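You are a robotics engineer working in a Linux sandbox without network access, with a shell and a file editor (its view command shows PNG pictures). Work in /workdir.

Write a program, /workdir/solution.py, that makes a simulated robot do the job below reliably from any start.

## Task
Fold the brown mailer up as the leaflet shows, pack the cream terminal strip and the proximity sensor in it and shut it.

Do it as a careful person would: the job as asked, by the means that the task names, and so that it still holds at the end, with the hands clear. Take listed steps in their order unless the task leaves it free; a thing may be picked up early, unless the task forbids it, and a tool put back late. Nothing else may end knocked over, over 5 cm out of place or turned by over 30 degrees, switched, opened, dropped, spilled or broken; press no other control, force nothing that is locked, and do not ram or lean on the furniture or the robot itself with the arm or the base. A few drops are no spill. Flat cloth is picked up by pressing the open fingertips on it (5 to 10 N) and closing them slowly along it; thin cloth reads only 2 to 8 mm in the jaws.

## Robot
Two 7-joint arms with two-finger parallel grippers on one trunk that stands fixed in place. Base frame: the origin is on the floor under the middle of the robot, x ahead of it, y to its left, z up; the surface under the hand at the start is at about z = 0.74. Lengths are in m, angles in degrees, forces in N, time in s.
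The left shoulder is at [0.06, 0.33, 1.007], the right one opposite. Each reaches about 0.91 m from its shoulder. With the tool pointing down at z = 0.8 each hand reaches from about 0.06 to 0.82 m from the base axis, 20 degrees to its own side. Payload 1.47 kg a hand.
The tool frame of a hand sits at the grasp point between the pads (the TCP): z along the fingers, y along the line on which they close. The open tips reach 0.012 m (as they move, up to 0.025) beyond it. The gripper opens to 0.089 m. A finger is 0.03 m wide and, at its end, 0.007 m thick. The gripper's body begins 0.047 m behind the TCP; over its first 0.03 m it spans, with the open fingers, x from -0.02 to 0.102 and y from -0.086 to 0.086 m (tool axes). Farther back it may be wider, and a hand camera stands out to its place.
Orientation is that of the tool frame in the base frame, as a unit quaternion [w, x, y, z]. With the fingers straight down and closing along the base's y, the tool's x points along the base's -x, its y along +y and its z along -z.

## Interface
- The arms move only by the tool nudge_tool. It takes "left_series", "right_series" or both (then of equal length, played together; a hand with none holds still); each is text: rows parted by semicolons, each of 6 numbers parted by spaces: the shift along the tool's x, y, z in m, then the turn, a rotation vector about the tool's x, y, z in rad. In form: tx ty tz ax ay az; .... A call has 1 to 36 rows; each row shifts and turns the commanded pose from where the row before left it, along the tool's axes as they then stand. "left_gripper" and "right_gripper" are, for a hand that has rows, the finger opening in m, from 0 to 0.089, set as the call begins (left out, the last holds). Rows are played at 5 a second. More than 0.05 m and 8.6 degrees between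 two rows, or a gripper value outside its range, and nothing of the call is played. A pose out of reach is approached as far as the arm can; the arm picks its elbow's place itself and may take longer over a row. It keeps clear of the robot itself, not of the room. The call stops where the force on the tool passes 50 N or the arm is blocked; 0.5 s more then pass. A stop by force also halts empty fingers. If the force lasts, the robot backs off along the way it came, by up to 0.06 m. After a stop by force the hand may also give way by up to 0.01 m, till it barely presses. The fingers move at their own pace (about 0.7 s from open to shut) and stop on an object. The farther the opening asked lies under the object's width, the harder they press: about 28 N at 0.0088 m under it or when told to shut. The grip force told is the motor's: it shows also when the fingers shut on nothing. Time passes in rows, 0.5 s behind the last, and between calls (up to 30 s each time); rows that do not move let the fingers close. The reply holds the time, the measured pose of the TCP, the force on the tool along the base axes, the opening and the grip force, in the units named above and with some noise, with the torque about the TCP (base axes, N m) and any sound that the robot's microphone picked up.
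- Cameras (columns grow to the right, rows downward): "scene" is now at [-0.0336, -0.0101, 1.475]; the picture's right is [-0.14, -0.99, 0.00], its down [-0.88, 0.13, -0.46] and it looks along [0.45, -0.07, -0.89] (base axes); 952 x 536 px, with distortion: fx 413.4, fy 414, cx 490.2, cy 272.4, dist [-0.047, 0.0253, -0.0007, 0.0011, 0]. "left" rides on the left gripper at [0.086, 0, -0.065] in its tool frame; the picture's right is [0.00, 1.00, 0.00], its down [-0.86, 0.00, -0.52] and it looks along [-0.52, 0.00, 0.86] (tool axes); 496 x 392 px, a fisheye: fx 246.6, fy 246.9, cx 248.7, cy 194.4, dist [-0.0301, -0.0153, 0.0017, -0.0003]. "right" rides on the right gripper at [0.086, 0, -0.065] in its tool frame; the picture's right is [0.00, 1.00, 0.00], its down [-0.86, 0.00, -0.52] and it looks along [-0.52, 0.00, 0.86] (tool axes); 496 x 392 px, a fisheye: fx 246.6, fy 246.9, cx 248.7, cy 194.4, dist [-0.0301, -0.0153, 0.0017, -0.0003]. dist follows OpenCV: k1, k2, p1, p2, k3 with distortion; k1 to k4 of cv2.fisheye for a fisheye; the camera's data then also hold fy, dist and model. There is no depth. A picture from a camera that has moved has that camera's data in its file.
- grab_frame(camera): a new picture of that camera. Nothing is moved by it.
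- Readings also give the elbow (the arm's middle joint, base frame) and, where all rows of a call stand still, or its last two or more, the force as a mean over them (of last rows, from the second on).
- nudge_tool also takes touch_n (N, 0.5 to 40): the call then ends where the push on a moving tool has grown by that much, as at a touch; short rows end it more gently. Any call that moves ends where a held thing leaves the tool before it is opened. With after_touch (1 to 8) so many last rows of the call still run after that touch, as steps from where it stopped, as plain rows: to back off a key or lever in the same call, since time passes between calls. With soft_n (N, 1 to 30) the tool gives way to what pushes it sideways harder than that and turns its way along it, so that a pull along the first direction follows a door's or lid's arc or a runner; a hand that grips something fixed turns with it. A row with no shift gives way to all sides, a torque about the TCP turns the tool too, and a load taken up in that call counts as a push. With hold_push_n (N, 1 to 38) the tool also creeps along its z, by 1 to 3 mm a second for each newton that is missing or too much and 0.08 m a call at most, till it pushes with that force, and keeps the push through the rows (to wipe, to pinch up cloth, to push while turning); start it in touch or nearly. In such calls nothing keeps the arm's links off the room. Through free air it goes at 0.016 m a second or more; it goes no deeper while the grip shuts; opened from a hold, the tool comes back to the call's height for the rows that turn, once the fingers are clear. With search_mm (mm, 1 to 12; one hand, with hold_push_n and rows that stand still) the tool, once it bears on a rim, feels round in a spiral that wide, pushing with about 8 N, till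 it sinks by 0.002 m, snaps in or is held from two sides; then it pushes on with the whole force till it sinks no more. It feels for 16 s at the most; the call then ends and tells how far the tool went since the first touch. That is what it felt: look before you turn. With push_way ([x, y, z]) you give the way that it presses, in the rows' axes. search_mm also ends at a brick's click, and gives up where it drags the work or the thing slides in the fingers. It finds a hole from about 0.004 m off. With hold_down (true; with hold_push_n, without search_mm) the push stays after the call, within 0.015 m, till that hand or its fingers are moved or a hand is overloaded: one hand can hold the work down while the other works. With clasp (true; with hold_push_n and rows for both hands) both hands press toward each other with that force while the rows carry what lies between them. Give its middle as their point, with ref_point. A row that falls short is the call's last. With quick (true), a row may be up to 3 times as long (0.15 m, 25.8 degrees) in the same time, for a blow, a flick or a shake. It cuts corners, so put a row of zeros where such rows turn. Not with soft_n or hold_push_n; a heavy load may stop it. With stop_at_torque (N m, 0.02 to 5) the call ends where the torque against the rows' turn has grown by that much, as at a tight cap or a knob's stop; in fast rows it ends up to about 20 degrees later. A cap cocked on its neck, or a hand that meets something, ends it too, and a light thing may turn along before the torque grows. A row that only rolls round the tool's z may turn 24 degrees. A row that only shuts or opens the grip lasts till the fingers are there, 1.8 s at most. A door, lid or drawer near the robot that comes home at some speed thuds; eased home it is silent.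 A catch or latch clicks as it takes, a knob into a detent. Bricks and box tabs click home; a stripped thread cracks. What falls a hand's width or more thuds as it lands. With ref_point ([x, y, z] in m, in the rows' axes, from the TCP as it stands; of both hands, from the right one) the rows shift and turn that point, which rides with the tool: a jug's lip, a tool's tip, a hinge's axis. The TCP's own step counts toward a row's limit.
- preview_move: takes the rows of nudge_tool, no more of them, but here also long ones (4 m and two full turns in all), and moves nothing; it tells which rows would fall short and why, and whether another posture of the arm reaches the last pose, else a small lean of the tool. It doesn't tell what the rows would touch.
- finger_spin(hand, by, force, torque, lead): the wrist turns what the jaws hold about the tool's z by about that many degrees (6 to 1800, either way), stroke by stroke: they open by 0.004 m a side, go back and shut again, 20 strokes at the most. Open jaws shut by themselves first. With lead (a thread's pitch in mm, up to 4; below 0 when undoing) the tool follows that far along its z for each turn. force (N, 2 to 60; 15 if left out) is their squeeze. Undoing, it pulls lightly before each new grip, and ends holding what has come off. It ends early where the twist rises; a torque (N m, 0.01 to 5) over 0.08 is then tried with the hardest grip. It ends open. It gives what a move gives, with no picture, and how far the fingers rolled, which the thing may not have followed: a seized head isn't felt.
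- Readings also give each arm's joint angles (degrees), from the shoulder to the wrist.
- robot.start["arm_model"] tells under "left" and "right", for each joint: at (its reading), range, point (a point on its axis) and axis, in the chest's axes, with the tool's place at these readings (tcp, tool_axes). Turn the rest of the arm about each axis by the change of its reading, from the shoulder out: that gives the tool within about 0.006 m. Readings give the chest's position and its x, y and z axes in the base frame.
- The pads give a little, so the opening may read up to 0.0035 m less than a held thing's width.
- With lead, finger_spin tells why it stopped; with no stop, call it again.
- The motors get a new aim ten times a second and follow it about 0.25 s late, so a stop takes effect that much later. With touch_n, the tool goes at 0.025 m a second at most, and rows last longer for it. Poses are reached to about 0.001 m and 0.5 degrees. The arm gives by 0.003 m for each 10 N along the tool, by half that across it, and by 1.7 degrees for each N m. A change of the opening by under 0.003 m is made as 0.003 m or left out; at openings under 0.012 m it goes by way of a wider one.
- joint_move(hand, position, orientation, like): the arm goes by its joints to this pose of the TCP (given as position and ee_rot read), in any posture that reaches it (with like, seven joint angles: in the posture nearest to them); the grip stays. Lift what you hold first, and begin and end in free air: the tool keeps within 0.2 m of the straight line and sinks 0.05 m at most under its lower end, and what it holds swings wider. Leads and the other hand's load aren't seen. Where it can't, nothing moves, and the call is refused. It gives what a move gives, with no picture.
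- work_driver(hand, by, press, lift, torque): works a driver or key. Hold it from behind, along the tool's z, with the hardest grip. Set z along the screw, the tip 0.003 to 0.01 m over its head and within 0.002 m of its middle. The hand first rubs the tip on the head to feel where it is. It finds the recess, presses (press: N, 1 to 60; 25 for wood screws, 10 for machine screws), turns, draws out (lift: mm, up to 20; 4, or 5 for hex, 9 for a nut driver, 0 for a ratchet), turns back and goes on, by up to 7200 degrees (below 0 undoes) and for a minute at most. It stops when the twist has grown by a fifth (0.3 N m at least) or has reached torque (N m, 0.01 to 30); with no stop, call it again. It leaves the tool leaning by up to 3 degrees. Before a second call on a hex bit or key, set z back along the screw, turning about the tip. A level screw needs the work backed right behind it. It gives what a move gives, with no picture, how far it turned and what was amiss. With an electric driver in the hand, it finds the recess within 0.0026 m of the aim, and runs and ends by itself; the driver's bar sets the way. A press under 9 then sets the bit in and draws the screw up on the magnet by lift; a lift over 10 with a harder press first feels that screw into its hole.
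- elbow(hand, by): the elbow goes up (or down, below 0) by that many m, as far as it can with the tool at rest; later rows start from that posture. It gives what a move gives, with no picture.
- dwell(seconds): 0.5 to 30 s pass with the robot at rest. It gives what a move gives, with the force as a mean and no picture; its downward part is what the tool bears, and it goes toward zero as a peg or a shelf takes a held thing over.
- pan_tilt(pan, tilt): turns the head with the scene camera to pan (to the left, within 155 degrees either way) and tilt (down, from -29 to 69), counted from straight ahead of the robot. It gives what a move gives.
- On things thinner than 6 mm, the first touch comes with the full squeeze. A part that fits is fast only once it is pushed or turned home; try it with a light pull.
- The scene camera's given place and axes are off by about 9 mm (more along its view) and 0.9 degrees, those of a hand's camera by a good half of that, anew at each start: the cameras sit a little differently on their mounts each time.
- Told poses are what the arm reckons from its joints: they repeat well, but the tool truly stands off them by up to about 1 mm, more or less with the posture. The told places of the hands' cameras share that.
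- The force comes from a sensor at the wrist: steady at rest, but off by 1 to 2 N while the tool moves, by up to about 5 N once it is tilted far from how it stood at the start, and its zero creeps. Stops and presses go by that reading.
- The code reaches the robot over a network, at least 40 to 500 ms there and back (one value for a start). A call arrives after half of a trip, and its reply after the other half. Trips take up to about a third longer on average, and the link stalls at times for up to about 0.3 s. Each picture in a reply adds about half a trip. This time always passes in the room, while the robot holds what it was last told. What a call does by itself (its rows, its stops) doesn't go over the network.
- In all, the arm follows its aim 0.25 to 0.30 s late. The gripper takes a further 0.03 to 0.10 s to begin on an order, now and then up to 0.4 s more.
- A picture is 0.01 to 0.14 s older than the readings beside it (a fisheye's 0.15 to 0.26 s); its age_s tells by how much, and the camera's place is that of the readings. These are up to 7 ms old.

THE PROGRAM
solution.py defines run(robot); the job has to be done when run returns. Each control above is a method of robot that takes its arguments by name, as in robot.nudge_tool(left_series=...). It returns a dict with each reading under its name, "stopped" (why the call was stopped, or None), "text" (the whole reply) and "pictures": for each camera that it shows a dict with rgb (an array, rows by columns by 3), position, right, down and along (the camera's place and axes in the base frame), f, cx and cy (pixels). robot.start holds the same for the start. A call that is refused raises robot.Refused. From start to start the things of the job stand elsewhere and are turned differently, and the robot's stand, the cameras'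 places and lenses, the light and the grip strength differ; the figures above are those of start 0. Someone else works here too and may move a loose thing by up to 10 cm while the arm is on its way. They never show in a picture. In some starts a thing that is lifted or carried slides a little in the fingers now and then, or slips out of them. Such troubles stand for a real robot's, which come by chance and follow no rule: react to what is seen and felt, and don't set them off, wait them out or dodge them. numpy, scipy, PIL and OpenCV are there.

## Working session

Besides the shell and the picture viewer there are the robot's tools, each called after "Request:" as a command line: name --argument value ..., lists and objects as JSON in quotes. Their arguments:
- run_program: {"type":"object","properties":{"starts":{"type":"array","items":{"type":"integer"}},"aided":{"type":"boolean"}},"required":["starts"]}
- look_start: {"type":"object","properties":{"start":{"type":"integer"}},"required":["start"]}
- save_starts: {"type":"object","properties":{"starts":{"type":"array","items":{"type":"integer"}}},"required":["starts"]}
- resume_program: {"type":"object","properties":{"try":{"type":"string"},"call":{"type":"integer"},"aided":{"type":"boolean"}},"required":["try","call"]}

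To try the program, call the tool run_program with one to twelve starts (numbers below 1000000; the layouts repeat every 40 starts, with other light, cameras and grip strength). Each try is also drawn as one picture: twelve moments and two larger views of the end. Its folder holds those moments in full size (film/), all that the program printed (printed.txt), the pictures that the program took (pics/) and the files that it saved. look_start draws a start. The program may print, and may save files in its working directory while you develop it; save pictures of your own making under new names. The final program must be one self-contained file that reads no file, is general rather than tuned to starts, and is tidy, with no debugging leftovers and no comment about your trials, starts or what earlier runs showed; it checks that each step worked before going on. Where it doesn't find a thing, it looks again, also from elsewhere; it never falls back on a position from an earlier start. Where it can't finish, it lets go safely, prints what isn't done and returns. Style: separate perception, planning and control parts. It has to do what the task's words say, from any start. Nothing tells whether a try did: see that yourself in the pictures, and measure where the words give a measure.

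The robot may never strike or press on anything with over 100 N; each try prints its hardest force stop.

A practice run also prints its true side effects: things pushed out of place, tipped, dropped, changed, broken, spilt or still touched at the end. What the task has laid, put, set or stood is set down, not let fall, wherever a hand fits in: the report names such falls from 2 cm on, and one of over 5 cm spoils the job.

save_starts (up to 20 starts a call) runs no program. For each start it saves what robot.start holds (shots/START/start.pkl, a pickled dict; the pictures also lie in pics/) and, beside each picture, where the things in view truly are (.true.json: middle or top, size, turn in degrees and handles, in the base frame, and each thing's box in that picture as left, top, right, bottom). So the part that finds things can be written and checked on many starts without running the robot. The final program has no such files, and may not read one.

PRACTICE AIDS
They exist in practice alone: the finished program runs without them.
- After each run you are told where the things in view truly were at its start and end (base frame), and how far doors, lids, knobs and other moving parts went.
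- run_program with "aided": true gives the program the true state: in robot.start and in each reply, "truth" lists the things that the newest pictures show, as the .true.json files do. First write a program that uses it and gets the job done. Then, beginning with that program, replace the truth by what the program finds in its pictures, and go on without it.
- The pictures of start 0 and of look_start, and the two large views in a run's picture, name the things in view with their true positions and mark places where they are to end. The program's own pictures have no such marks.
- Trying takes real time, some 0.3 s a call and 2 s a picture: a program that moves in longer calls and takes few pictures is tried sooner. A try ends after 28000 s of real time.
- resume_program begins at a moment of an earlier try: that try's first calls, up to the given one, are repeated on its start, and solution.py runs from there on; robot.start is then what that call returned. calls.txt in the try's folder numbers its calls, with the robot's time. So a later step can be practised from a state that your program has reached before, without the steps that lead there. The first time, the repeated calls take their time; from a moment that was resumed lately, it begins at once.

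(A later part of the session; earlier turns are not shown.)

Request:
run_program --starts '[164,176,189,191,161,162,165,167,168,170,171,173]' --aided false

```text
start 164: the program ran to its end; ended at 982 s after 400 calls; force stops 0; side effects: none; picture: runs/058_start164/film.png
truly, at the start (base frame, m): brown mailer middle [0.568, -0.058, 0.741], turned -89.0 degrees; cream terminal strip middle [0.608, 0.336, 0.748], turned -148.0 degrees; brown mailer inside top [0.572, -0.058, 0.743], turned -89.0 degrees; proximity sensor middle [0.62, -0.351, 0.752], turned -97.0 degrees; brown mailer right front ear middle [0.485, -0.175, 0.741], turned to -0.0 degrees (shut 90.0, open 0.0); brown mailer left front ear middle [0.479, 0.054, 0.741], turned to -0.0 degrees (shut 90.0, open 0.0); brown mailer left inner wall middle [0.564, 0.136, 0.741], turned to 0.0 degrees (shut 90.0, open 0.0); brown mailer left wall top middle [0.564, 0.101, 0.741], turned to 0.0 degrees (shut 90.0, open 0.0); brown mailer right wall top middle [0.572, -0.218, 0.741], turned to 0.0 degrees (shut 90.0, open 0.0); brown mailer right outer wall middle [0.571, -0.183, 0.741], turned to -0.0 degrees (shut 90.0, open 0.0); brown mailer front wall middle [0.481, -0.061, 0.741], turned to 0.0 degrees (shut 90.0, open 0.0); brown mailer right inner wall middle [0.573, -0.253, 0.741], turned to 0.0 degrees (shut 90.0, open 0.0); brown mailer left outer wall middle [0.565, 0.067, 0.741], turned to -0.0 degrees (shut 90.0, open 0.0); brown mailer left back ear middle [0.652, 0.059, 0.741], turned to 0.0 degrees (shut 90.0, open 0.0); brown mailer right back ear middle [0.658, -0.171, 0.741], turned to 0.0 degrees (shut 90.0, open 0.0); brown mailer back wall middle [0.656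, -0.056, 0.741], turned to -0.0 degrees (shut 90.0, open 0.0)
truly, at the end (base frame, m): brown mailer left wall top middle [0.515, 0.09, 0.805], turned to 82.4 degrees (shut 90.0, open 0.0); brown mailer right wall top middle [0.52, -0.09, 0.805], turned to 87.1 degrees (shut 90.0, open 0.0); brown mailer left outer wall middle [0.515, 0.094, 0.773], turned to 89.6 degrees (shut 90.0, open 0.0); brown mailer right outer wall middle [0.521, -0.093, 0.773], turned to 89.6 degrees (shut 90.0, open 0.0); brown mailer left inner wall middle [0.515, 0.086, 0.774], turned to 96.9 degrees (shut 90.0, open 0.0); brown mailer right inner wall middle [0.52, -0.086, 0.774], turned to 92.2 degrees (shut 90.0, open 0.0); brown mailer lid middle [0.518, 0.0, 0.802], turned to 91.5 degrees (shut 90.0, open 0.0)
truly, parts that move: brown mailer right front ear turns from 90 (shut) to 0 (open) degrees: -0 at the start, -12.8 to 147.6 on the way, 89.5 at the end; brown mailer left front ear turns from 90 (shut) to 0 (open) degrees: -0 at the start, -12.8 to 144.7 on the way, 89.5 at the end; brown mailer left inner wall turns from 90 (shut) to 0 (open) degrees: 0 at the start, -0.1 to 107.7 on the way, 96.9 at the end; brown mailer left wall top turns from 90 (shut) to 0 (open) degrees: 0 at the start, 0 to 98.7 on the way, 82.4 at the end; brown mailer right wall top turns from 90 (shut) to 0 (open) degrees: 0 at the start, 0 to 99 on the way, 87.1 at the end; brown mailer right outer wall turns from 90 (shut) to 0 (open) degrees: -0 at the start, -0 to 90.4 on the way, 89.6 at the end; brown mailer front wall turns from 90 (shut) to 0 (open) degrees: 0 at the start, 0 to 142.5 on the way, 89.4 at the end; brown mailer right inner wall turns from 90 (shut) to 0 (open) degrees: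 0 at the start, 0 to 108.9 on the way, 92.2 at the end
The mailer is folded, packed and shut.

start 176: the program ran to its end; ended at 962 s after 366 calls; force stops 0; side effects: none; picture: runs/058_start176/film.png
truly, at the start (base frame, m): brown mailer middle [0.595, 0.032, 0.741], turned -72.0 degrees; cream terminal strip middle [0.627, 0.361, 0.748], turned 45.0 degrees; brown mailer inside top [0.599, 0.033, 0.743], turned -72.0 degrees; proximity sensor middle [0.624, -0.271, 0.752], turned -71.0 degrees; brown mailer left front ear middle [0.477, 0.113, 0.741], turned to -0.0 degrees (shut 90.0, open 0.0); brown mailer left inner wall middle [0.534, 0.216, 0.741], turned to 0.0 degrees (shut 90.0, open 0.0); brown mailer left wall top middle [0.544, 0.183, 0.741], turned to 0.0 degrees (shut 90.0, open 0.0); brown mailer left outer wall middle [0.556, 0.15, 0.741], turned to -0.0 degrees (shut 90.0, open 0.0); brown mailer front wall middle [0.512, 0.004, 0.741], turned to 0.0 degrees (shut 90.0, open 0.0); brown mailer left back ear middle [0.641, 0.168, 0.741], turned to 0.0 degrees (shut 90.0, open 0.0); brown mailer back wall middle [0.679, 0.06, 0.741], turned to -0.0 degrees (shut 90.0, open 0.0)
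truly, at the end (base frame, m): brown mailer middle [0.504, -0.005, 0.741], turned -92.0 degrees; cream terminal strip middle [0.509, 0.018, 0.751], turned -2.0 degrees; brown mailer inside top [0.508, -0.005, 0.743], turned -92.0 degrees; proximity sensor middle [0.488, -0.198, 0.752], turned -3.0 degrees; brown mailer left lid wing middle [0.565, 0.098, 0.86], turned to 0.2 degrees (shut 90.0, open 0.0); brown mailer right lid wing middle [0.557, -0.112, 0.86], turned to 0.4 degrees (shut 90.0, open 0.0); brown mailer left wall top middle [0.508, 0.086, 0.805], turned to 87.0 degrees (shut 90.0, open 0.0); brown mailer right wall top middle [0.501, -0.095, 0.805], turned to 85.5 degrees (shut 90.0, open 0.0); brown mailer left front ear middle [0.476, 0.087, 0.772], turned to 89.5 degrees (shut 90.0, open 0.0); brown mailer left outer wall middle [0.508, 0.089, 0.773], turned to 89.6 degrees (shut 90.0, open 0.0); brown mailer left inner wall middle [0.508, 0.082, 0.774], turned to 92.3 degrees (shut 90.0, open 0.0); brown mailer right outer wall middle [0.5, -0.098, 0.773], turned to 89.6 degrees (shut 90.0, open 0.0); brown mailer right inner wall middle [0.501, -0.091, 0.774], turned to 93.8 degrees (shut 90.0, open 0.0); brown mailer tuck flap middle [0.56, -0.007, 0.942], turned to 1.3 degrees (shut 90.0, open 0.0)
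truly, parts that move: brown mailer left front ear turns from 90 (shut) to 0 (open) degrees: -0 at the start, -13.2 to 149.6 on the way, 89.5 at the end; brown mailer left inner wall turns from 90 (shut) to 0 (open) degrees: 0 at the start, 0 to 109.4 on the way, 92.3 at the end; brown mailer left wall top turns from 90 (shut) to 0 (open) degrees: 0 at the start, 0 to 99.2 on the way, 87 at the end; brown mailer left outer wall turns from 90 (shut) to 0 (open) degrees: -0 at the start, -0 to 90.4 on the way, 89.6 at the end; brown mailer front wall turns from 90 (shut) to 0 (open) degrees: 0 at the start, 0 to 142.7 on the way, 89.5 at the end; brown mailer left back ear turns from 90 (shut) to 0 (open) degrees: 0 at the start, -4.5 to 134.5 on the way, 89.5 at the end; brown mailer back wall turns from 90 (shut) to 0 (open) degrees: -0 at the start, -0 to 137.7 on the way, 89.3 at the end; brown mailer right front ear turns from 90 (shut) to 0 (open) degrees: -0 at the start, -13.2 to 144 on the way, 89.5 at the end
Stopped: the proximity sensor does not get into the mailer. Not done: pack the parts; fold the wings and the tuck; shut the lid.

start 189: the program ran to its end; ended at 928 s after 378 calls; force stops 0; side effects: none; picture: runs/058_start189/film.png
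truly, at the start (base frame, m): brown mailer middle [0.575, -0.038, 0.741], turned -97.0 degrees; cream terminal strip middle [0.591, 0.305, 0.748], turned -43.0 degrees; brown mailer inside top [0.579, -0.038, 0.743], turned -97.0 degrees; proximity sensor middle [0.59, -0.335, 0.752], turned -76.0 degrees; brown mailer right front ear middle [0.475, -0.141, 0.741], turned to -0.0 degrees (shut 90.0, open 0.0); brown mailer right inner wall middle [0.551, -0.23, 0.741], turned to 0.0 degrees (shut 90.0, open 0.0); brown mailer right wall top middle [0.555, -0.196, 0.741], turned to 0.0 degrees (shut 90.0, open 0.0); brown mailer right outer wall middle [0.56, -0.162, 0.741], turned to -0.0 degrees (shut 90.0, open 0.0); brown mailer left front ear middle [0.504, 0.087, 0.741], turned to -0.0 degrees (shut 90.0, open 0.0); brown mailer left inner wall middle [0.6, 0.155, 0.741], turned to 0.0 degrees (shut 90.0, open 0.0); brown mailer front wall middle [0.488, -0.027, 0.741], turned to 0.0 degrees (shut 90.0, open 0.0); brown mailer left wall top middle [0.596, 0.121, 0.741], turned to 0.0 degrees (shut 90.0, open 0.0); brown mailer right back ear middle [0.647, -0.163, 0.741], turned to 0.0 degrees (shut 90.0, open 0.0); brown mailer left outer wall middle [0.591, 0.086, 0.741], turned to -0.0 degrees (shut 90.0, open 0.0); brown mailer back wall middle [0.663, -0.049, 0.741], turned to -0.0 degrees (shut 90.0, open 0.0); brown mailer left back ear middle [0.676, 0.065, 0.741], turned to 0.0 degrees (shut 90.0, open 0.0)
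truly, at the end (base frame, m): brown mailer left wall top middle [0.513, 0.09, 0.805], turned to 87.2 degrees (shut 90.0, open 0.0); brown mailer right wall top middle [0.51, -0.09, 0.805], turned to 83.9 degrees (shut 90.0, open 0.0); brown mailer left outer wall middle [0.513, 0.093, 0.773], turned to 89.6 degrees (shut 90.0, open 0.0); brown mailer right outer wall middle [0.51, -0.094, 0.773], turned to 89.6 degrees (shut 90.0, open 0.0); brown mailer left inner wall middle [0.513, 0.086, 0.774], turned to 92.2 degrees (shut 90.0, open 0.0); brown mailer right inner wall middle [0.51, -0.086, 0.774], turned to 95.4 degrees (shut 90.0, open 0.0); brown mailer lid middle [0.512, 0.0, 0.802], turned to 91.4 degrees (shut 90.0, open 0.0)
truly, parts that move: brown mailer right front ear turns from 90 (shut) to 0 (open) degrees: -0 at the start, -12 to 143.9 on the way, 89.5 at the end; brown mailer right inner wall turns from 90 (shut) to 0 (open) degrees: 0 at the start, 0 to 107.5 on the way, 95.4 at the end; brown mailer right wall top turns from 90 (shut) to 0 (open) degrees: 0 at the start, 0 to 98.7 on the way, 83.9 at the end; brown mailer right outer wall turns from 90 (shut) to 0 (open) degrees: -0 at the start, -0 to 90.4 on the way, 89.6 at the end; brown mailer left front ear turns from 90 (shut) to 0 (open) degrees: -0 at the start, -12 to 147.2 on the way, 89.5 at the end; brown mailer left inner wall turns from 90 (shut) to 0 (open) degrees: 0 at the start, 0 to 109.2 on the way, 92.2 at the end; brown mailer front wall turns from 90 (shut) to 0 (open) degrees: 0 at the start, 0 to 142.1 on the way, 89.4 at the end; brown mailer left wall top turns from 90 (shut) to 0 (open) degrees: 0 at the start, 0 to 99.6 on the way, 87.2 at the end
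The mailer is folded, packed and shut.

start 191: the program ran to its end; ended at 950 s after 371 calls; force stops 0; side effects: none; picture: runs/058_start191/film.png
truly, at the start (base frame, m): brown mailer middle [0.552, -0.003, 0.741], turned -84.0 degrees; cream terminal strip middle [0.63, 0.338, 0.748], turned 2.0 degrees; brown mailer inside top [0.556, -0.002, 0.743], turned -84.0 degrees; proximity sensor middle [0.629, -0.326, 0.752], turned -117.0 degrees; brown mailer left inner wall middle [0.531, 0.19, 0.741], turned to 0.0 degrees (shut 90.0, open 0.0); brown mailer left wall top middle [0.534, 0.156, 0.741], turned to 0.0 degrees (shut 90.0, open 0.0); brown mailer left outer wall middle [0.538, 0.121, 0.741], turned to -0.0 degrees (shut 90.0, open 0.0); brown mailer left front ear middle [0.453, 0.102, 0.741], turned to -0.0 degrees (shut 90.0, open 0.0); brown mailer right front ear middle [0.479, -0.127, 0.741], turned to -0.0 degrees (shut 90.0, open 0.0); brown mailer left back ear middle [0.626, 0.121, 0.741], turned to 0.0 degrees (shut 90.0, open 0.0); brown mailer right wall top middle [0.57, -0.162, 0.741], turned to 0.0 degrees (shut 90.0, open 0.0); brown mailer right inner wall middle [0.574, -0.196, 0.741], turned to 0.0 degrees (shut 90.0, open 0.0); brown mailer right outer wall middle [0.566, -0.127, 0.741], turned to -0.0 degrees (shut 90.0, open 0.0); brown mailer front wall middle [0.465, -0.013, 0.741], turned to 0.0 degrees (shut 90.0, open 0.0); brown mailer left lid wing middle [0.714, 0.121, 0.741], turned to 0.0 degrees (shut 90.0, open 0.0); brown mailer right back ear middle [0.651, -0.107, 0.741], turned to 0.0 degrees (shut 90.0, open 0.0)
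truly, at the end (base frame, m): brown mailer left wall top middle [0.511, 0.09, 0.805], turned to 84.6 degrees (shut 90.0, open 0.0); brown mailer right wall top middle [0.515, -0.09, 0.805], turned to 85.8 degrees (shut 90.0, open 0.0); brown mailer left outer wall middle [0.511, 0.093, 0.773], turned to 89.6 degrees (shut 90.0, open 0.0); brown mailer right outer wall middle [0.515, -0.094, 0.773], turned to 89.6 degrees (shut 90.0, open 0.0); brown mailer left inner wall middle [0.511, 0.086, 0.774], turned to 94.8 degrees (shut 90.0, open 0.0); brown mailer right inner wall middle [0.515, -0.087, 0.774], turned to 93.6 degrees (shut 90.0, open 0.0); brown mailer lid middle [0.514, 0.0, 0.802], turned to 91.4 degrees (shut 90.0, open 0.0)
truly, parts that move: brown mailer left inner wall turns from 90 (shut) to 0 (open) degrees: 0 at the start, 0 to 109.8 on the way, 94.8 at the end; brown mailer left wall top turns from 90 (shut) to 0 (open) degrees: 0 at the start, 0 to 99 on the way, 84.6 at the end; brown mailer left outer wall turns from 90 (shut) to 0 (open) degrees: -0 at the start, -0 to 90.4 on the way, 89.6 at the end; brown mailer left front ear turns from 90 (shut) to 0 (open) degrees: -0 at the start, -12.4 to 147.6 on the way, 89.5 at the end; brown mailer right front ear turns from 90 (shut) to 0 (open) degrees: -0 at the start, -12.4 to 139.9 on the way, 89.5 at the end; brown mailer left back ear turns from 90 (shut) to 0 (open) degrees: 0 at the start, -2.7 to 136.9 on the way, 89.5 at the end; brown mailer right wall top turns from 90 (shut) to 0 (open) degrees: 0 at the start, 0 to 99 on the way, 85.8 at the end; brown mailer right inner wall turns from 90 (shut) to 0 (open) degrees: 0 at the start, 0 to 109.1 on the way, 93.6 at the end
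The mailer is folded, packed and shut.

start 161: the program ran to its end; ended at 1027 s after 377 calls; force stops 0; side effects: none; picture: runs/058_start161/film.png
truly, at the start (base frame, m): brown mailer middle [0.361, -0.122, 0.741], turned -111.0 degrees; cream terminal strip middle [0.342, 0.205, 0.748], turned 163.0 degrees; brown mailer inside top [0.365, -0.124, 0.743], turned -111.0 degrees; proximity sensor middle [0.346, -0.423, 0.752], turned -68.0 degrees; yellow cloth middle [0.516, -0.579, 0.757], its own corners [[0.617, -0.554, 0.748], [0.597, -0.634, 0.741], [0.464, -0.615, 0.741], [0.467, -0.479, 0.741]], 29% lying open; brown mailer left wall top middle [0.417, 0.027, 0.741], turned to 0.0 degrees (shut 90.0, open 0.0); brown mailer left outer wall middle [0.405, -0.005, 0.741], turned to -0.0 degrees (shut 90.0, open 0.0); brown mailer left inner wall middle [0.429, 0.06, 0.741], turned to 0.0 degrees (shut 90.0, open 0.0); brown mailer right lid wing middle [0.488, -0.282, 0.741], turned to 0.0 degrees (shut 90.0, open 0.0); brown mailer left front ear middle [0.321, 0.016, 0.741], turned to -0.0 degrees (shut 90.0, open 0.0); brown mailer right back ear middle [0.402, -0.26, 0.741], turned to 0.0 degrees (shut 90.0, open 0.0); brown mailer left back ear middle [0.483, -0.045, 0.741], turned to 0.0 degrees (shut 90.0, open 0.0); brown mailer right inner wall middle [0.293, -0.304, 0.741], turned to 0.0 degrees (shut 90.0, open 0.0); brown mailer front wall middle [0.279, -0.091, 0.741], turned to 0.0 degrees (shut 90.0, open 0.0); brown mailer right wall top middle [0.305, -0.272, 0.741], turned to 0.0 degrees (shut 90.0, open 0.0); brown mailer back wall middle [0.444, -0.153, 0.741], turned to -0.0 degrees (shut 90.0, open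 0.0)
truly, at the end (base frame, m): grey t-shirt middle [0.557, 0.367, 0.784], its own corners (two of the hem, then the upper outer ends) [[0.566, 0.273, 0.744], [0.538, 0.378, 0.742], [0.686, 0.287, 0.752], [0.497, 0.298, 0.741]], the middle of its top edge [0.589, 0.478, 0.744], 12% lying open; brown mailer right wall top middle [0.432, -0.147, 0.805], turned to 85.5 degrees (shut 90.0, open 0.0); yellow cloth middle [0.516, -0.579, 0.757], its own corners [[0.617, -0.554, 0.748], [0.597, -0.634, 0.741], [0.464, -0.615, 0.741], [0.467, -0.479, 0.741]], 29% lying open; brown mailer left wall top middle [0.452, 0.032, 0.805], turned to 84.6 degrees (shut 90.0, open 0.0); brown mailer right outer wall middle [0.432, -0.15, 0.773], turned to 89.6 degrees (shut 90.0, open 0.0); brown mailer left outer wall middle [0.452, 0.036, 0.773], turned to 89.6 degrees (shut 90.0, open 0.0); brown mailer right inner wall middle [0.432, -0.143, 0.774], turned to 93.8 degrees (shut 90.0, open 0.0); brown mailer left inner wall middle [0.452, 0.028, 0.774], turned to 94.7 degrees (shut 90.0, open 0.0); brown mailer lid middle [0.443, -0.057, 0.802], turned to 91.5 degrees (shut 90.0, open 0.0); folded grey t-shirt middle [0.403, 0.631, 0.769], turned -89.0 degrees; brown mailer front wall middle [0.386, -0.051, 0.773], turned to 89.4 degrees (shut 90.0, open 0.0)
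truly, parts that move: brown mailer left wall top turns from 90 (shut) to 0 (open) degrees: 0 at the start, 0 to 99.1 on the way, 84.6 at the end; brown mailer left outer wall turns from 90 (shut) to 0 (open) degrees: -0 at the start, -0 to 90.4 on the way, 89.6 at the end; brown mailer left inner wall turns from 90 (shut) to 0 (open) degrees: 0 at the start, 0 to 109.7 on the way, 94.7 at the end; brown mailer right lid wing turns from 90 (shut) to 0 (open) degrees: 0 at the start, -5.5 to 172 on the way, 103.2 at the end; brown mailer left front ear turns from 90 (shut) to 0 (open) degrees: -0 at the start, -12.3 to 143.8 on the way, 89.5 at the end; brown mailer right back ear turns from 90 (shut) to 0 (open) degrees: 0 at the start, -4.7 to 136.4 on the way, 89.5 at the end; brown mailer left back ear turns from 90 (shut) to 0 (open) degrees: 0 at the start, -4.7 to 134.2 on the way, 89.5 at the end; brown mailer right inner wall turns from 90 (shut) to 0 (open) degrees: 0 at the start, 0 to 104.5 on the way, 93.8 at the end
The mailer is folded, packed and shut.

start 162: the program ran to its end; ended at 930 s after 371 calls; force stops 0; side effects: none; picture: runs/058_start162/film.png
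truly, at the start (base frame, m): brown mailer middle [0.376, -0.091, 0.741], turned -64.0 degrees; cream terminal strip middle [0.376, 0.298, 0.748], turned 144.0 degrees; brown mailer inside top [0.379, -0.089, 0.743], turned -64.0 degrees; proximity sensor middle [0.341, -0.375, 0.752], turned -83.0 degrees; brown mailer left lid wing middle [0.486, 0.081, 0.741], turned to 0.0 degrees (shut 90.0, open 0.0); brown mailer left back ear middle [0.402, 0.051, 0.741], turned to 0.0 degrees (shut 90.0, open 0.0); brown mailer right front ear middle [0.349, -0.232, 0.741], turned to -0.0 degrees (shut 90.0, open 0.0); brown mailer right outer wall middle [0.431, -0.203, 0.741], turned to -0.0 degrees (shut 90.0, open 0.0); brown mailer right wall top middle [0.447, -0.234, 0.741], turned to 0.0 degrees (shut 90.0, open 0.0); brown mailer right inner wall middle [0.462, -0.265, 0.741], turned to 0.0 degrees (shut 90.0, open 0.0); brown mailer left wall top middle [0.305, 0.053, 0.741], turned to 0.0 degrees (shut 90.0, open 0.0); brown mailer left inner wall middle [0.289, 0.083, 0.741], turned to 0.0 degrees (shut 90.0, open 0.0); brown mailer left outer wall middle [0.32, 0.021, 0.741], turned to -0.0 degrees (shut 90.0, open 0.0); brown mailer lid middle [0.532, -0.013, 0.741], turned to -0.0 degrees (shut 90.0, open 0.0); brown mailer right back ear middle [0.504, -0.155, 0.741], turned to 0.0 degrees (shut 90.0, open 0.0); brown mailer back wall middle [0.455, -0.052, 0.741], turned to -0.0 degrees (shut 90.0, open 0.0)
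truly, at the end (base frame, m): grey t-shirt middle [0.557, 0.417, 0.784], its own corners (two of the hem, then the upper outer ends) [[0.566, 0.323, 0.744], [0.538, 0.428, 0.742], [0.686, 0.337, 0.752], [0.497, 0.348, 0.741]], the middle of its top edge [0.589, 0.528, 0.744], 12% lying open; brown mailer left wall top middle [0.405, 0.104, 0.805], turned to 88.1 degrees (shut 90.0, open 0.0); brown mailer right wall top middle [0.425, -0.075, 0.805], turned to 87.6 degrees (shut 90.0, open 0.0); yellow cloth middle [0.516, -0.529, 0.757], its own corners [[0.617, -0.504, 0.748], [0.597, -0.584, 0.741], [0.464, -0.565, 0.741], [0.467, -0.429, 0.741]], 29% lying open; brown mailer left outer wall middle [0.404, 0.107, 0.773], turned to 89.6 degrees (shut 90.0, open 0.0); brown mailer right outer wall middle [0.425, -0.079, 0.773], turned to 89.6 degrees (shut 90.0, open 0.0); brown mailer left inner wall middle [0.405, 0.1, 0.774], turned to 91.2 degrees (shut 90.0, open 0.0); brown mailer right inner wall middle [0.425, -0.072, 0.774], turned to 91.7 degrees (shut 90.0, open 0.0); brown mailer left lid wing middle [0.407, 0.09, 0.78], turned to 103.2 degrees (shut 90.0, open 0.0); folded grey t-shirt middle [0.403, 0.681, 0.769], turned -89.0 degrees; brown mailer lid middle [0.415, 0.014, 0.802], turned to 91.5 degrees (shut 90.0, open 0.0); folded grey t-shirt middle [0.409, 0.688, 0.75], turned -91.0 degrees; brown mailer front wall middle [0.358, 0.008, 0.773], turned to 89.4 degrees (shut 90.0, open 0.0)
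truly, parts that move: brown mailer left lid wing turns from 90 (shut) to 0 (open) degrees: 0 at the start, 0 to 172 on the way, 103.2 at the end; brown mailer left back ear turns from 90 (shut) to 0 (open) degrees: 0 at the start, -4.5 to 139 on the way, 89.5 at the end; brown mailer right front ear turns from 90 (shut) to 0 (open) degrees: -0 at the start, -13 to 145.8 on the way, 89.5 at the end; brown mailer right outer wall turns from 90 (shut) to 0 (open) degrees: -0 at the start, -0 to 90.4 on the way, 89.6 at the end; brown mailer right wall top turns from 90 (shut) to 0 (open) degrees: 0 at the start, 0 to 98.8 on the way, 87.6 at the end; brown mailer right inner wall turns from 90 (shut) to 0 (open) degrees: 0 at the start, 0 to 108.5 on the way, 91.7 at the end; brown mailer left wall top turns from 90 (shut) to 0 (open) degrees: 0 at the start, 0 to 99.2 on the way, 88.1 at the end; brown mailer left inner wall turns from 90 (shut) to 0 (open) degrees: 0 at the start, 0 to 108.9 on the way, 91.2 at the end
The mailer is folded, packed and shut.

start 165: the program ran to its end; ended at 679 s after 224 calls; force stops 1, the hardest at 50 N; side effects: none; picture: runs/058_start165/film.png
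truly, at the start (base frame, m): brown mailer middle [0.374, -0.154, 0.741], turned -83.0 degrees; cream terminal strip middle [0.373, 0.235, 0.748], turned 81.0 degrees; brown mailer inside top [0.378, -0.154, 0.743], turned -83.0 degrees; proximity sensor middle [0.35, -0.442, 0.752], turned -86.0 degrees; brown mailer right inner wall middle [0.396, -0.347, 0.741], turned to 0.0 degrees (shut 90.0, open 0.0); brown mailer right wall top middle [0.392, -0.313, 0.741], turned to 0.0 degrees (shut 90.0, open 0.0); yellow cloth middle [0.516, -0.58, 0.757], its own corners [[0.617, -0.554, 0.748], [0.596, -0.635, 0.741], [0.464, -0.615, 0.741], [0.467, -0.479, 0.741]], 29% lying open; brown mailer right back ear middle [0.473, -0.258, 0.741], turned to 0.0 degrees (shut 90.0, open 0.0); brown mailer right outer wall middle [0.388, -0.278, 0.741], turned to -0.0 degrees (shut 90.0, open 0.0); brown mailer left inner wall middle [0.351, 0.039, 0.741], turned to 0.0 degrees (shut 90.0, open 0.0); brown mailer left wall top middle [0.355, 0.005, 0.741], turned to 0.0 degrees (shut 90.0, open 0.0); brown mailer left outer wall middle [0.359, -0.03, 0.741], turned to -0.0 degrees (shut 90.0, open 0.0); brown mailer left back ear middle [0.446, -0.03, 0.741], turned to 0.0 degrees (shut 90.0, open 0.0); brown mailer right lid wing middle [0.56, -0.238, 0.741], turned to 0.0 degrees (shut 90.0, open 0.0); brown mailer left front ear middle [0.274, -0.05, 0.741], turned to -0.0 degrees (shut 90.0, open 0.0); brown mailer right front ear middle [0.301, -0.278, 0.741], turned to -0.0 degrees (shut 90.0, open 0.0)
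truly, at the end (base frame, m): brown mailer middle [0.432, -0.049, 0.741], turned -94.0 degrees; cream terminal strip middle [0.373, 0.235, 0.748], turned 81.0 degrees; brown mailer inside top [0.436, -0.049, 0.743], turned -94.0 degrees; proximity sensor middle [0.35, -0.442, 0.752], turned -86.0 degrees; brown mailer left lid wing middle [0.498, 0.053, 0.86], turned to 0.2 degrees (shut 90.0, open 0.0); grey t-shirt middle [0.557, 0.367, 0.784], its own corners (two of the hem, then the upper outer ends) [[0.566, 0.273, 0.744], [0.538, 0.377, 0.742], [0.686, 0.286, 0.752], [0.498, 0.298, 0.741]], the middle of its top edge [0.59, 0.477, 0.744], 12% lying open; brown mailer right lid wing middle [0.485, -0.158, 0.86], turned to 0.2 degrees (shut 90.0, open 0.0); yellow cloth middle [0.516, -0.58, 0.757], its own corners [[0.617, -0.554, 0.748], [0.596, -0.635, 0.741], [0.464, -0.615, 0.741], [0.467, -0.479, 0.741]], 29% lying open; brown mailer left wall top middle [0.438, 0.041, 0.805], turned to 85.3 degrees (shut 90.0, open 0.0); brown mailer right wall top middle [0.424, -0.18, 0.794], turned to 58.6 degrees (shut 90.0, open 0.0); brown mailer tuck flap middle [0.493, -0.053, 0.942], turned to 1.2 degrees (shut 90.0, open 0.0); brown mailer right inner wall middle [0.426, -0.153, 0.815], turned to 35.0 degrees (shut 90.0, open 0.0); brown mailer left outer wall middle [0.438, 0.045, 0.773], turned to 89.6 degrees (shut 90.0, open 0.0); brown mailer left front ear middle [0.406, 0.043, 0.772], turned to 89.5 degrees (shut 90.0, open 0.0); brown mailer left inner wall middle [0.437, 0.037, 0.774], turned to 94.0 degrees (shut 90.0, open 0.0); brown mailer left back ear middle [0.47, 0.039, 0.772], turned to 89.5 degrees (shut 90.0, open 0.0)
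truly, parts that move: brown mailer right inner wall turns from 90 (shut) to 0 (open) degrees: 0 at the start, 0 to 62 on the way, 35 at the end; brown mailer right wall top turns from 90 (shut) to 0 (open) degrees: 0 at the start, 0 to 99.5 on the way, 58.6 at the end; brown mailer right back ear turns from 90 (shut) to 0 (open) degrees: 0 at the start, -4.9 to 135.8 on the way, 85.1 at the end; brown mailer right outer wall turns from 90 (shut) to 0 (open) degrees: -0 at the start, -0 to 90.4 on the way, 51.5 at the end; brown mailer left inner wall turns from 90 (shut) to 0 (open) degrees: 0 at the start, 0 to 109.4 on the way, 94 at the end; brown mailer left wall top turns from 90 (shut) to 0 (open) degrees: 0 at the start, 0 to 99.1 on the way, 85.3 at the end; brown mailer left outer wall turns from 90 (shut) to 0 (open) degrees: -0 at the start, -0 to 90.4 on the way, 89.6 at the end; brown mailer left back ear turns from 90 (shut) to 0 (open) degrees: 0 at the start, -4.9 to 133.9 on the way, 89.5 at the end
Stopped: the right hand was held up: stopped in row 1 (right hand): the force on the tool passed its limit at 50 N (the readings are from after the stop); the commanded pose is now the measured one. Not done: fold the ears and the side walls in; pack the parts; fold the wings and the tuck; shut the lid.

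start 167: the program ran to its end; ended at 1086 s after 401 calls; force stops 0; side effects: none; picture: runs/058_start167/film.png
truly, at the start (base frame, m): brown mailer middle [0.429, -0.163, 0.741], turned -93.0 degrees; cream terminal strip middle [0.403, 0.159, 0.748], turned -169.0 degrees; brown mailer inside top [0.433, -0.163, 0.743], turned -93.0 degrees; proximity sensor middle [0.395, -0.49, 0.752], turned -80.0 degrees; brown mailer left wall top middle [0.437, -0.003, 0.741], turned to 0.0 degrees (shut 90.0, open 0.0); brown mailer left outer wall middle [0.435, -0.038, 0.741], turned to -0.0 degrees (shut 90.0, open 0.0); brown mailer left inner wall middle [0.439, 0.031, 0.741], turned to 0.0 degrees (shut 90.0, open 0.0); brown mailer left back ear middle [0.521, -0.052, 0.741], turned to 0.0 degrees (shut 90.0, open 0.0); brown mailer left front ear middle [0.348, -0.044, 0.741], turned to -0.0 degrees (shut 90.0, open 0.0); brown mailer left lid wing middle [0.609, -0.066, 0.741], turned to 0.0 degrees (shut 90.0, open 0.0); brown mailer back wall middle [0.517, -0.167, 0.741], turned to -0.0 degrees (shut 90.0, open 0.0); brown mailer front wall middle [0.342, -0.159, 0.741], turned to 0.0 degrees (shut 90.0, open 0.0); brown mailer lid middle [0.603, -0.171, 0.741], turned to -0.0 degrees (shut 90.0, open 0.0); brown mailer right back ear middle [0.51, -0.282, 0.741], turned to 0.0 degrees (shut 90.0, open 0.0); brown mailer tuck flap middle [0.686, -0.175, 0.741], turned to -0.0 degrees (shut 90.0, open 0.0); brown mailer right outer wall middle [0.423, -0.288, 0.741], turned to -0.0 degrees (shut 90.0, open 0.0)
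truly, at the end (base frame, m): brown mailer middle [0.44, -0.103, 0.741], turned -88.0 degrees; grey t-shirt middle [0.607, 0.317, 0.784], its own corners (two of the hem, then the upper outer ends) [[0.616, 0.223, 0.744], [0.588, 0.328, 0.742], [0.736, 0.237, 0.752], [0.547, 0.248, 0.741]], the middle of its top edge [0.639, 0.428, 0.744], 12% lying open; brown mailer right wall top middle [0.444, -0.193, 0.805], turned to 84.7 degrees (shut 90.0, open 0.0); brown mailer left wall top middle [0.437, -0.013, 0.805], turned to 85.8 degrees (shut 90.0, open 0.0); brown mailer right outer wall middle [0.444, -0.197, 0.773], turned to 89.6 degrees (shut 90.0, open 0.0); yellow cloth middle [0.566, -0.629, 0.757], its own corners [[0.667, -0.604, 0.748], [0.647, -0.684, 0.741], [0.514, -0.665, 0.741], [0.517, -0.529, 0.741]], 29% lying open; brown mailer right inner wall middle [0.443, -0.19, 0.774], turned to 94.6 degrees (shut 90.0, open 0.0); brown mailer left outer wall middle [0.437, -0.01, 0.773], turned to 89.6 degrees (shut 90.0, open 0.0); brown mailer left inner wall middle [0.437, -0.017, 0.774], turned to 93.5 degrees (shut 90.0, open 0.0); brown mailer lid middle [0.441, -0.103, 0.802], turned to 91.5 degrees (shut 90.0, open 0.0); folded grey t-shirt middle [0.453, 0.581, 0.769], turned -89.0 degrees
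truly, parts that move: brown mailer left wall top turns from 90 (shut) to 0 (open) degrees: 0 at the start, 0 to 99 on the way, 85.8 at the end; brown mailer left outer wall turns from 90 (shut) to 0 (open) degrees: -0 at the start, -0 to 90.4 on the way, 89.6 at the end; brown mailer left inner wall turns from 90 (shut) to 0 (open) degrees: 0 at the start, 0 to 107.8 on the way, 93.5 at the end; brown mailer left back ear turns from 90 (shut) to 0 (open) degrees: 0 at the start, -4 to 134.1 on the way, 89.5 at the end; brown mailer left front ear turns from 90 (shut) to 0 (open) degrees: -0 at the start, -12.2 to 145.3 on the way, 89.5 at the end; brown mailer left lid wing turns from 90 (shut) to 0 (open) degrees: 0 at the start, -6.2 to 172 on the way, 103.2 at the end; brown mailer back wall turns from 90 (shut) to 0 (open) degrees: -0 at the start, -0 to 137.4 on the way, 90.9 at the end; brown mailer front wall turns from 90 (shut) to 0 (open) degrees: 0 at the start, 0 to 142.2 on the way, 89.4 at the end
The mailer is folded, packed and shut.

start 168: the program ran to its end; ended at 919 s after 375 calls; force stops 0; side effects: none; picture: runs/058_start168/film.png
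truly, at the start (base frame, m): brown mailer middle [0.312, -0.092, 0.741], turned -99.0 degrees; cream terminal strip middle [0.382, 0.216, 0.748], turned -102.0 degrees; brown mailer inside top [0.316, -0.093, 0.743], turned -99.0 degrees; proximity sensor middle [0.372, -0.416, 0.752], turned -61.0 degrees; brown mailer left back ear middle [0.415, 0.008, 0.741], turned to 0.0 degrees (shut 90.0, open 0.0); brown mailer left wall top middle [0.336, 0.066, 0.741], turned to 0.0 degrees (shut 90.0, open 0.0); brown mailer left outer wall middle [0.331, 0.031, 0.741], turned to -0.0 degrees (shut 90.0, open 0.0); brown mailer left inner wall middle [0.341, 0.099, 0.741], turned to 0.0 degrees (shut 90.0, open 0.0); brown mailer right back ear middle [0.381, -0.219, 0.741], turned to 0.0 degrees (shut 90.0, open 0.0); brown mailer left lid wing middle [0.501, -0.015, 0.741], turned to 0.0 degrees (shut 90.0, open 0.0); brown mailer right wall top middle [0.288, -0.251, 0.741], turned to 0.0 degrees (shut 90.0, open 0.0); brown mailer right inner wall middle [0.283, -0.284, 0.741], turned to 0.0 degrees (shut 90.0, open 0.0); brown mailer right outer wall middle [0.293, -0.216, 0.741], turned to -0.0 degrees (shut 90.0, open 0.0); brown mailer right lid wing middle [0.469, -0.223, 0.741], turned to 0.0 degrees (shut 90.0, open 0.0); brown mailer left front ear middle [0.244, 0.034, 0.741], turned to -0.0 degrees (shut 90.0, open 0.0); brown mailer back wall middle [0.399, -0.106, 0.741], turned to -0.0 degrees (shut 90.0, open 0.0)
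truly, at the end (base frame, m): yellow cloth middle [0.516, -0.529, 0.757], its own corners [[0.617, -0.504, 0.748], [0.597, -0.584, 0.741], [0.464, -0.565, 0.741], [0.467, -0.429, 0.741]], 29% lying open; grey t-shirt middle [0.557, 0.417, 0.784], its own corners (two of the hem, then the upper outer ends) [[0.566, 0.323, 0.744], [0.538, 0.428, 0.742], [0.686, 0.337, 0.752], [0.497, 0.348, 0.741]], the middle of its top edge [0.589, 0.528, 0.744], 12% lying open; brown mailer right wall top middle [0.401, -0.163, 0.805], turned to 86.8 degrees (shut 90.0, open 0.0); brown mailer left wall top middle [0.429, 0.015, 0.805], turned to 82.1 degrees (shut 90.0, open 0.0); brown mailer right outer wall middle [0.401, -0.166, 0.773], turned to 89.6 degrees (shut 90.0, open 0.0); brown mailer left outer wall middle [0.43, 0.018, 0.773], turned to 89.6 degrees (shut 90.0, open 0.0); brown mailer right inner wall middle [0.402, -0.159, 0.774], turned to 92.5 degrees (shut 90.0, open 0.0); brown mailer left inner wall middle [0.429, 0.011, 0.774], turned to 97.2 degrees (shut 90.0, open 0.0); brown mailer lid middle [0.416, -0.074, 0.802], turned to 91.4 degrees (shut 90.0, open 0.0); brown mailer front wall middle [0.359, -0.065, 0.773], turned to 89.4 degrees (shut 90.0, open 0.0); brown mailer back wall middle [0.471, -0.083, 0.773], turned to 91.0 degrees (shut 90.0, open 0.0)
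truly, parts that move: brown mailer left back ear turns from 90 (shut) to 0 (open) degrees: 0 at the start, -5.3 to 135.1 on the way, 89.5 at the end; brown mailer left wall top turns from 90 (shut) to 0 (open) degrees: 0 at the start, 0 to 98.1 on the way, 82.1 at the end; brown mailer left outer wall turns from 90 (shut) to 0 (open) degrees: -0 at the start, -0 to 90.4 on the way, 89.6 at the end; brown mailer left inner wall turns from 90 (shut) to 0 (open) degrees: 0 at the start, 0 to 109.3 on the way, 97.2 at the end; brown mailer right back ear turns from 90 (shut) to 0 (open) degrees: 0 at the start, -5.3 to 140.5 on the way, 89.5 at the end; brown mailer left lid wing turns from 90 (shut) to 0 (open) degrees: 0 at the start, 0 to 172 on the way, 103.2 at the end; brown mailer right wall top turns from 90 (shut) to 0 (open) degrees: 0 at the start, 0 to 99.5 on the way, 86.8 at the end; brown mailer right inner wall turns from 90 (shut) to 0 (open) degrees: 0 at the start, 0 to 109.6 on the way, 92.5 at the end
The mailer is folded, packed and shut.

start 170: the program ran to its end; ended at 983 s after 393 calls; force stops 0; side effects: none; picture: runs/058_start170/film.png
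truly, at the start (base frame, m): brown mailer middle [0.419, -0.051, 0.741], turned -62.0 degrees; cream terminal strip middle [0.44, 0.3, 0.748], turned -123.0 degrees; brown mailer inside top [0.422, -0.05, 0.743], turned -62.0 degrees; proximity sensor middle [0.447, -0.41, 0.752], turned -116.0 degrees; brown mailer right inner wall middle [0.509, -0.223, 0.741], turned to 0.0 degrees (shut 90.0, open 0.0); brown mailer right wall top middle [0.493, -0.193, 0.741], turned to 0.0 degrees (shut 90.0, open 0.0); brown mailer right outer wall middle [0.477, -0.162, 0.741], turned to -0.0 degrees (shut 90.0, open 0.0); brown mailer right front ear middle [0.395, -0.193, 0.741], turned to -0.0 degrees (shut 90.0, open 0.0); brown mailer left back ear middle [0.442, 0.091, 0.741], turned to 0.0 degrees (shut 90.0, open 0.0); brown mailer left lid wing middle [0.525, 0.123, 0.741], turned to 0.0 degrees (shut 90.0, open 0.0); brown mailer right back ear middle [0.549, -0.113, 0.741], turned to 0.0 degrees (shut 90.0, open 0.0); brown mailer left outer wall middle [0.361, 0.059, 0.741], turned to -0.0 degrees (shut 90.0, open 0.0); brown mailer left wall top middle [0.345, 0.09, 0.741], turned to 0.0 degrees (shut 90.0, open 0.0); brown mailer left inner wall middle [0.329, 0.121, 0.741], turned to 0.0 degrees (shut 90.0, open 0.0); brown mailer back wall middle [0.497, -0.011, 0.741], turned to -0.0 degrees (shut 90.0, open 0.0); brown mailer lid middle [0.573, 0.029, 0.741], turned to -0.0 degrees (shut 90.0, open 0.0)
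truly, at the end (base frame, m): brown mailer left wall top middle [0.45, 0.101, 0.805], turned to 83.4 degrees (shut 90.0, open 0.0); brown mailer right wall top middle [0.453, -0.08, 0.805], turned to 87.8 degrees (shut 90.0, open 0.0); grey t-shirt middle [0.657, 0.417, 0.784], its own corners (two of the hem, then the upper outer ends) [[0.666, 0.323, 0.744], [0.638, 0.428, 0.742], [0.786, 0.337, 0.752], [0.597, 0.348, 0.741]], the middle of its top edge [0.689, 0.528, 0.744], 12% lying open; brown mailer left outer wall middle [0.449, 0.104, 0.773], turned to 89.6 degrees (shut 90.0, open 0.0); brown mailer right outer wall middle [0.453, -0.083, 0.773], turned to 89.6 degrees (shut 90.0, open 0.0); brown mailer left inner wall middle [0.45, 0.097, 0.774], turned to 95.9 degrees (shut 90.0, open 0.0); brown mailer right inner wall middle [0.452, -0.076, 0.774], turned to 91.5 degrees (shut 90.0, open 0.0); yellow cloth middle [0.616, -0.529, 0.757], its own corners [[0.717, -0.504, 0.748], [0.697, -0.584, 0.741], [0.564, -0.565, 0.741], [0.567, -0.429, 0.741]], 29% lying open; brown mailer lid middle [0.452, 0.01, 0.802], turned to 91.5 degrees (shut 90.0, open 0.0); folded grey t-shirt middle [0.503, 0.681, 0.769], turned -89.0 degrees
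truly, parts that move: brown mailer right inner wall turns from 90 (shut) to 0 (open) degrees: 0 at the start, 0 to 109.7 on the way, 91.5 at the end; brown mailer right wall top turns from 90 (shut) to 0 (open) degrees: 0 at the start, 0 to 98.8 on the way, 87.8 at the end; brown mailer right outer wall turns from 90 (shut) to 0 (open) degrees: -0 at the start, -0 to 90.4 on the way, 89.6 at the end; brown mailer right front ear turns from 90 (shut) to 0 (open) degrees: -0 at the start, -13.4 to 144.5 on the way, 89.5 at the end; brown mailer left back ear turns from 90 (shut) to 0 (open) degrees: 0 at the start, -3.7 to 139.4 on the way, 89.5 at the end; brown mailer left lid wing turns from 90 (shut) to 0 (open) degrees: 0 at the start, -7.3 to 172 on the way, 103.2 at the end; brown mailer right back ear turns from 90 (shut) to 0 (open) degrees: 0 at the start, -3.7 to 134.5 on the way, 89.5 at the end; brown mailer left outer wall turns from 90 (shut) to 0 (open) degrees: -0 at the start, -0 to 90.4 on the way, 89.6 at the end
The mailer is folded, packed and shut.

start 171: the program ran to its end; ended at 1039 s after 393 calls; force stops 0; side effects: none; picture: runs/058_start171/film.png
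truly, at the start (base frame, m): brown mailer middle [0.305, 0.019, 0.741], turned -95.0 degrees; cream terminal strip middle [0.34, 0.329, 0.748], turned 51.0 degrees; brown mailer inside top [0.309, 0.019, 0.743], turned -95.0 degrees; proximity sensor middle [0.355, -0.285, 0.752], turned -76.0 degrees; brown mailer right lid wing middle [0.47, -0.101, 0.741], turned to 0.0 degrees (shut 90.0, open 0.0); brown mailer right back ear middle [0.382, -0.103, 0.741], turned to 0.0 degrees (shut 90.0, open 0.0); brown mailer right wall top middle [0.292, -0.14, 0.741], turned to 0.0 degrees (shut 90.0, open 0.0); brown mailer right inner wall middle [0.289, -0.174, 0.741], turned to 0.0 degrees (shut 90.0, open 0.0); brown mailer right outer wall middle [0.295, -0.106, 0.741], turned to -0.0 degrees (shut 90.0, open 0.0); brown mailer lid middle [0.479, 0.004, 0.741], turned to -0.0 degrees (shut 90.0, open 0.0); brown mailer back wall middle [0.393, 0.011, 0.741], turned to -0.0 degrees (shut 90.0, open 0.0); brown mailer left back ear middle [0.402, 0.126, 0.741], turned to 0.0 degrees (shut 90.0, open 0.0); brown mailer left lid wing middle [0.489, 0.109, 0.741], turned to 0.0 degrees (shut 90.0, open 0.0); brown mailer left wall top middle [0.319, 0.178, 0.741], turned to 0.0 degrees (shut 90.0, open 0.0); brown mailer tuck flap middle [0.562, -0.003, 0.741], turned to -0.0 degrees (shut 90.0, open 0.0); brown mailer left inner wall middle [0.322, 0.212, 0.741], turned to 0.0 degrees (shut 90.0, open 0.0)
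truly, at the end (base frame, m): grey t-shirt middle [0.557, 0.517, 0.784], its own corners (two of the hem, then the upper outer ends) [[0.565, 0.423, 0.744], [0.538, 0.528, 0.742], [0.686, 0.437, 0.752], [0.497, 0.448, 0.741]], the middle of its top edge [0.589, 0.628, 0.744], 12% lying open; yellow cloth middle [0.516, -0.429, 0.757], its own corners [[0.617, -0.404, 0.748], [0.596, -0.484, 0.741], [0.464, -0.465, 0.741], [0.467, -0.329, 0.741]], 29% lying open; brown mailer left wall top middle [0.409, 0.151, 0.805], turned to 86.9 degrees (shut 90.0, open 0.0); brown mailer right wall top middle [0.415, -0.029, 0.805], turned to 89.6 degrees (shut 90.0, open 0.0); brown mailer right outer wall middle [0.415, -0.033, 0.773], turned to 89.6 degrees (shut 90.0, open 0.0); brown mailer left outer wall middle [0.409, 0.154, 0.773], turned to 89.6 degrees (shut 90.0, open 0.0); brown mailer left inner wall middle [0.409, 0.147, 0.774], turned to 92.4 degrees (shut 90.0, open 0.0); brown mailer right inner wall middle [0.415, -0.026, 0.774], turned to 89.7 degrees (shut 90.0, open 0.0); brown mailer lid middle [0.413, 0.061, 0.802], turned to 91.5 degrees (shut 90.0, open 0.0)
truly, parts that move: brown mailer right lid wing turns from 90 (shut) to 0 (open) degrees: 0 at the start, 0 to 172 on the way, 103.2 at the end; brown mailer right back ear turns from 90 (shut) to 0 (open) degrees: 0 at the start, -4.6 to 133.4 on the way, 89.5 at the end; brown mailer right wall top turns from 90 (shut) to 0 (open) degrees: 0 at the start, 0 to 99.2 on the way, 89.6 at the end; brown mailer right inner wall turns from 90 (shut) to 0 (open) degrees: 0 at the start, 0 to 106.7 on the way, 89.7 at the end; brown mailer right outer wall turns from 90 (shut) to 0 (open) degrees: -0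 at the start, -0 to 90.4 on the way, 89.6 at the end; brown mailer lid turns from 90 (shut) to 0 (open) degrees: -0 at the start, -1.5 to 91.5 on the way, 91.5 at the end; brown mailer back wall turns from 90 (shut) to 0 (open) degrees: -0 at the start, -0 to 137.8 on the way, 90.9 at the end; brown mailer left back ear turns from 90 (shut) to 0 (open) degrees: 0 at the start, -4.6 to 136.6 on the way, 89.5 at the end
The mailer is folded, packed and shut.

start 173: the program ran to its end; ended at 1005 s after 398 calls; force stops 0; side effects: none; picture: runs/058_start173/film.png
truly, at the start (base frame, m): brown mailer middle [0.374, -0.197, 0.741], turned -77.0 degrees; cream terminal strip middle [0.36, 0.171, 0.748], turned -88.0 degrees; brown mailer inside top [0.378, -0.196, 0.743], turned -77.0 degrees; proximity sensor middle [0.36, -0.43, 0.752], turned -90.0 degrees; brown mailer left back ear middle [0.433, -0.065, 0.741], turned to 0.0 degrees (shut 90.0, open 0.0); brown mailer left lid wing middle [0.521, -0.055, 0.741], turned to 0.0 degrees (shut 90.0, open 0.0); brown mailer left outer wall middle [0.346, -0.075, 0.741], turned to -0.0 degrees (shut 90.0, open 0.0); brown mailer left wall top middle [0.338, -0.041, 0.741], turned to 0.0 degrees (shut 90.0, open 0.0); brown mailer left inner wall middle [0.33, -0.008, 0.741], turned to 0.0 degrees (shut 90.0, open 0.0); brown mailer back wall middle [0.46, -0.177, 0.741], turned to -0.0 degrees (shut 90.0, open 0.0); brown mailer lid middle [0.544, -0.158, 0.741], turned to -0.0 degrees (shut 90.0, open 0.0); brown mailer tuck flap middle [0.624, -0.139, 0.741], turned to -0.0 degrees (shut 90.0, open 0.0); brown mailer left front ear middle [0.264, -0.104, 0.741], turned to -0.0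 degrees (shut 90.0, open 0.0); yellow cloth middle [0.516, -0.579, 0.757], its own corners [[0.617, -0.554, 0.748], [0.597, -0.634, 0.741], [0.464, -0.615, 0.741], [0.467, -0.479, 0.741]], 29% lying open; brown mailer right inner wall middle [0.417, -0.386, 0.741], turned to 0.0 degrees (shut 90.0, open 0.0); brown mailer right lid wing middle [0.568, -0.26, 0.741], turned to 0.0 degrees (shut 90.0, open 0.0)
truly, at the end (base frame, m): grey t-shirt middle [0.557, 0.367, 0.783], its own corners (two of the hem, then the upper outer ends) [[0.566, 0.273, 0.744], [0.538, 0.378, 0.742], [0.686, 0.287, 0.752], [0.497, 0.298, 0.741]], the middle of its top edge [0.589, 0.478, 0.744], 12% lying open; yellow cloth middle [0.516, -0.579, 0.757], its own corners [[0.617, -0.554, 0.748], [0.597, -0.634, 0.741], [0.464, -0.615, 0.741], [0.467, -0.479, 0.741]], 29% lying open; brown mailer left wall top middle [0.466, 0.035, 0.805], turned to 87.7 degrees (shut 90.0, open 0.0); brown mailer right wall top middle [0.459, -0.146, 0.805], turned to 87.1 degrees (shut 90.0, open 0.0); brown mailer left outer wall middle [0.466, 0.038, 0.773], turned to 89.6 degrees (shut 90.0, open 0.0); brown mailer right outer wall middle [0.459, -0.149, 0.773], turned to 89.6 degrees (shut 90.0, open 0.0); brown mailer left inner wall middle [0.466, 0.031, 0.774], turned to 91.6 degrees (shut 90.0, open 0.0); brown mailer right inner wall middle [0.46, -0.142, 0.774], turned to 92.2 degrees (shut 90.0, open 0.0); brown mailer left lid wing middle [0.467, 0.021, 0.78], turned to 103.2 degrees (shut 90.0, open 0.0); brown mailer lid middle [0.463, -0.056, 0.802], turned to 91.4 degrees (shut 90.0, open 0.0); folded grey t-shirt middle [0.403, 0.631, 0.769], turned -89.0 degrees; brown mailer front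 wall middle [0.406, -0.054, 0.773], turned to 89.4 degrees (shut 90.0, open 0.0)
truly, parts that move: brown mailer left back ear turns from 90 (shut) to 0 (open) degrees: 0 at the start, -4.1 to 136.6 on the way, 89.5 at the end; brown mailer left lid wing turns from 90 (shut) to 0 (open) degrees: 0 at the start, -6.1 to 172 on the way, 103.2 at the end; brown mailer left outer wall turns from 90 (shut) to 0 (open) degrees: -0 at the start, -0 to 90.4 on the way, 89.6 at the end; brown mailer left wall top turns from 90 (shut) to 0 (open) degrees: 0 at the start, 0 to 99.1 on the way, 87.7 at the end; brown mailer left inner wall turns from 90 (shut) to 0 (open) degrees: 0 at the start, 0 to 110.3 on the way, 91.6 at the end; brown mailer back wall turns from 90 (shut) to 0 (open) degrees: -0 at the start, -0 to 137.5 on the way, 91 at the end; brown mailer lid turns from 90 (shut) to 0 (open) degrees: -0 at the start, -1.5 to 91.4 on the way, 91.4 at the end; brown mailer tuck flap turns from 90 (shut) to 0 (open) degrees: -0 at the start, -0 to 121.4 on the way, 88.2 at the end
The mailer is folded, packed and shut.
```

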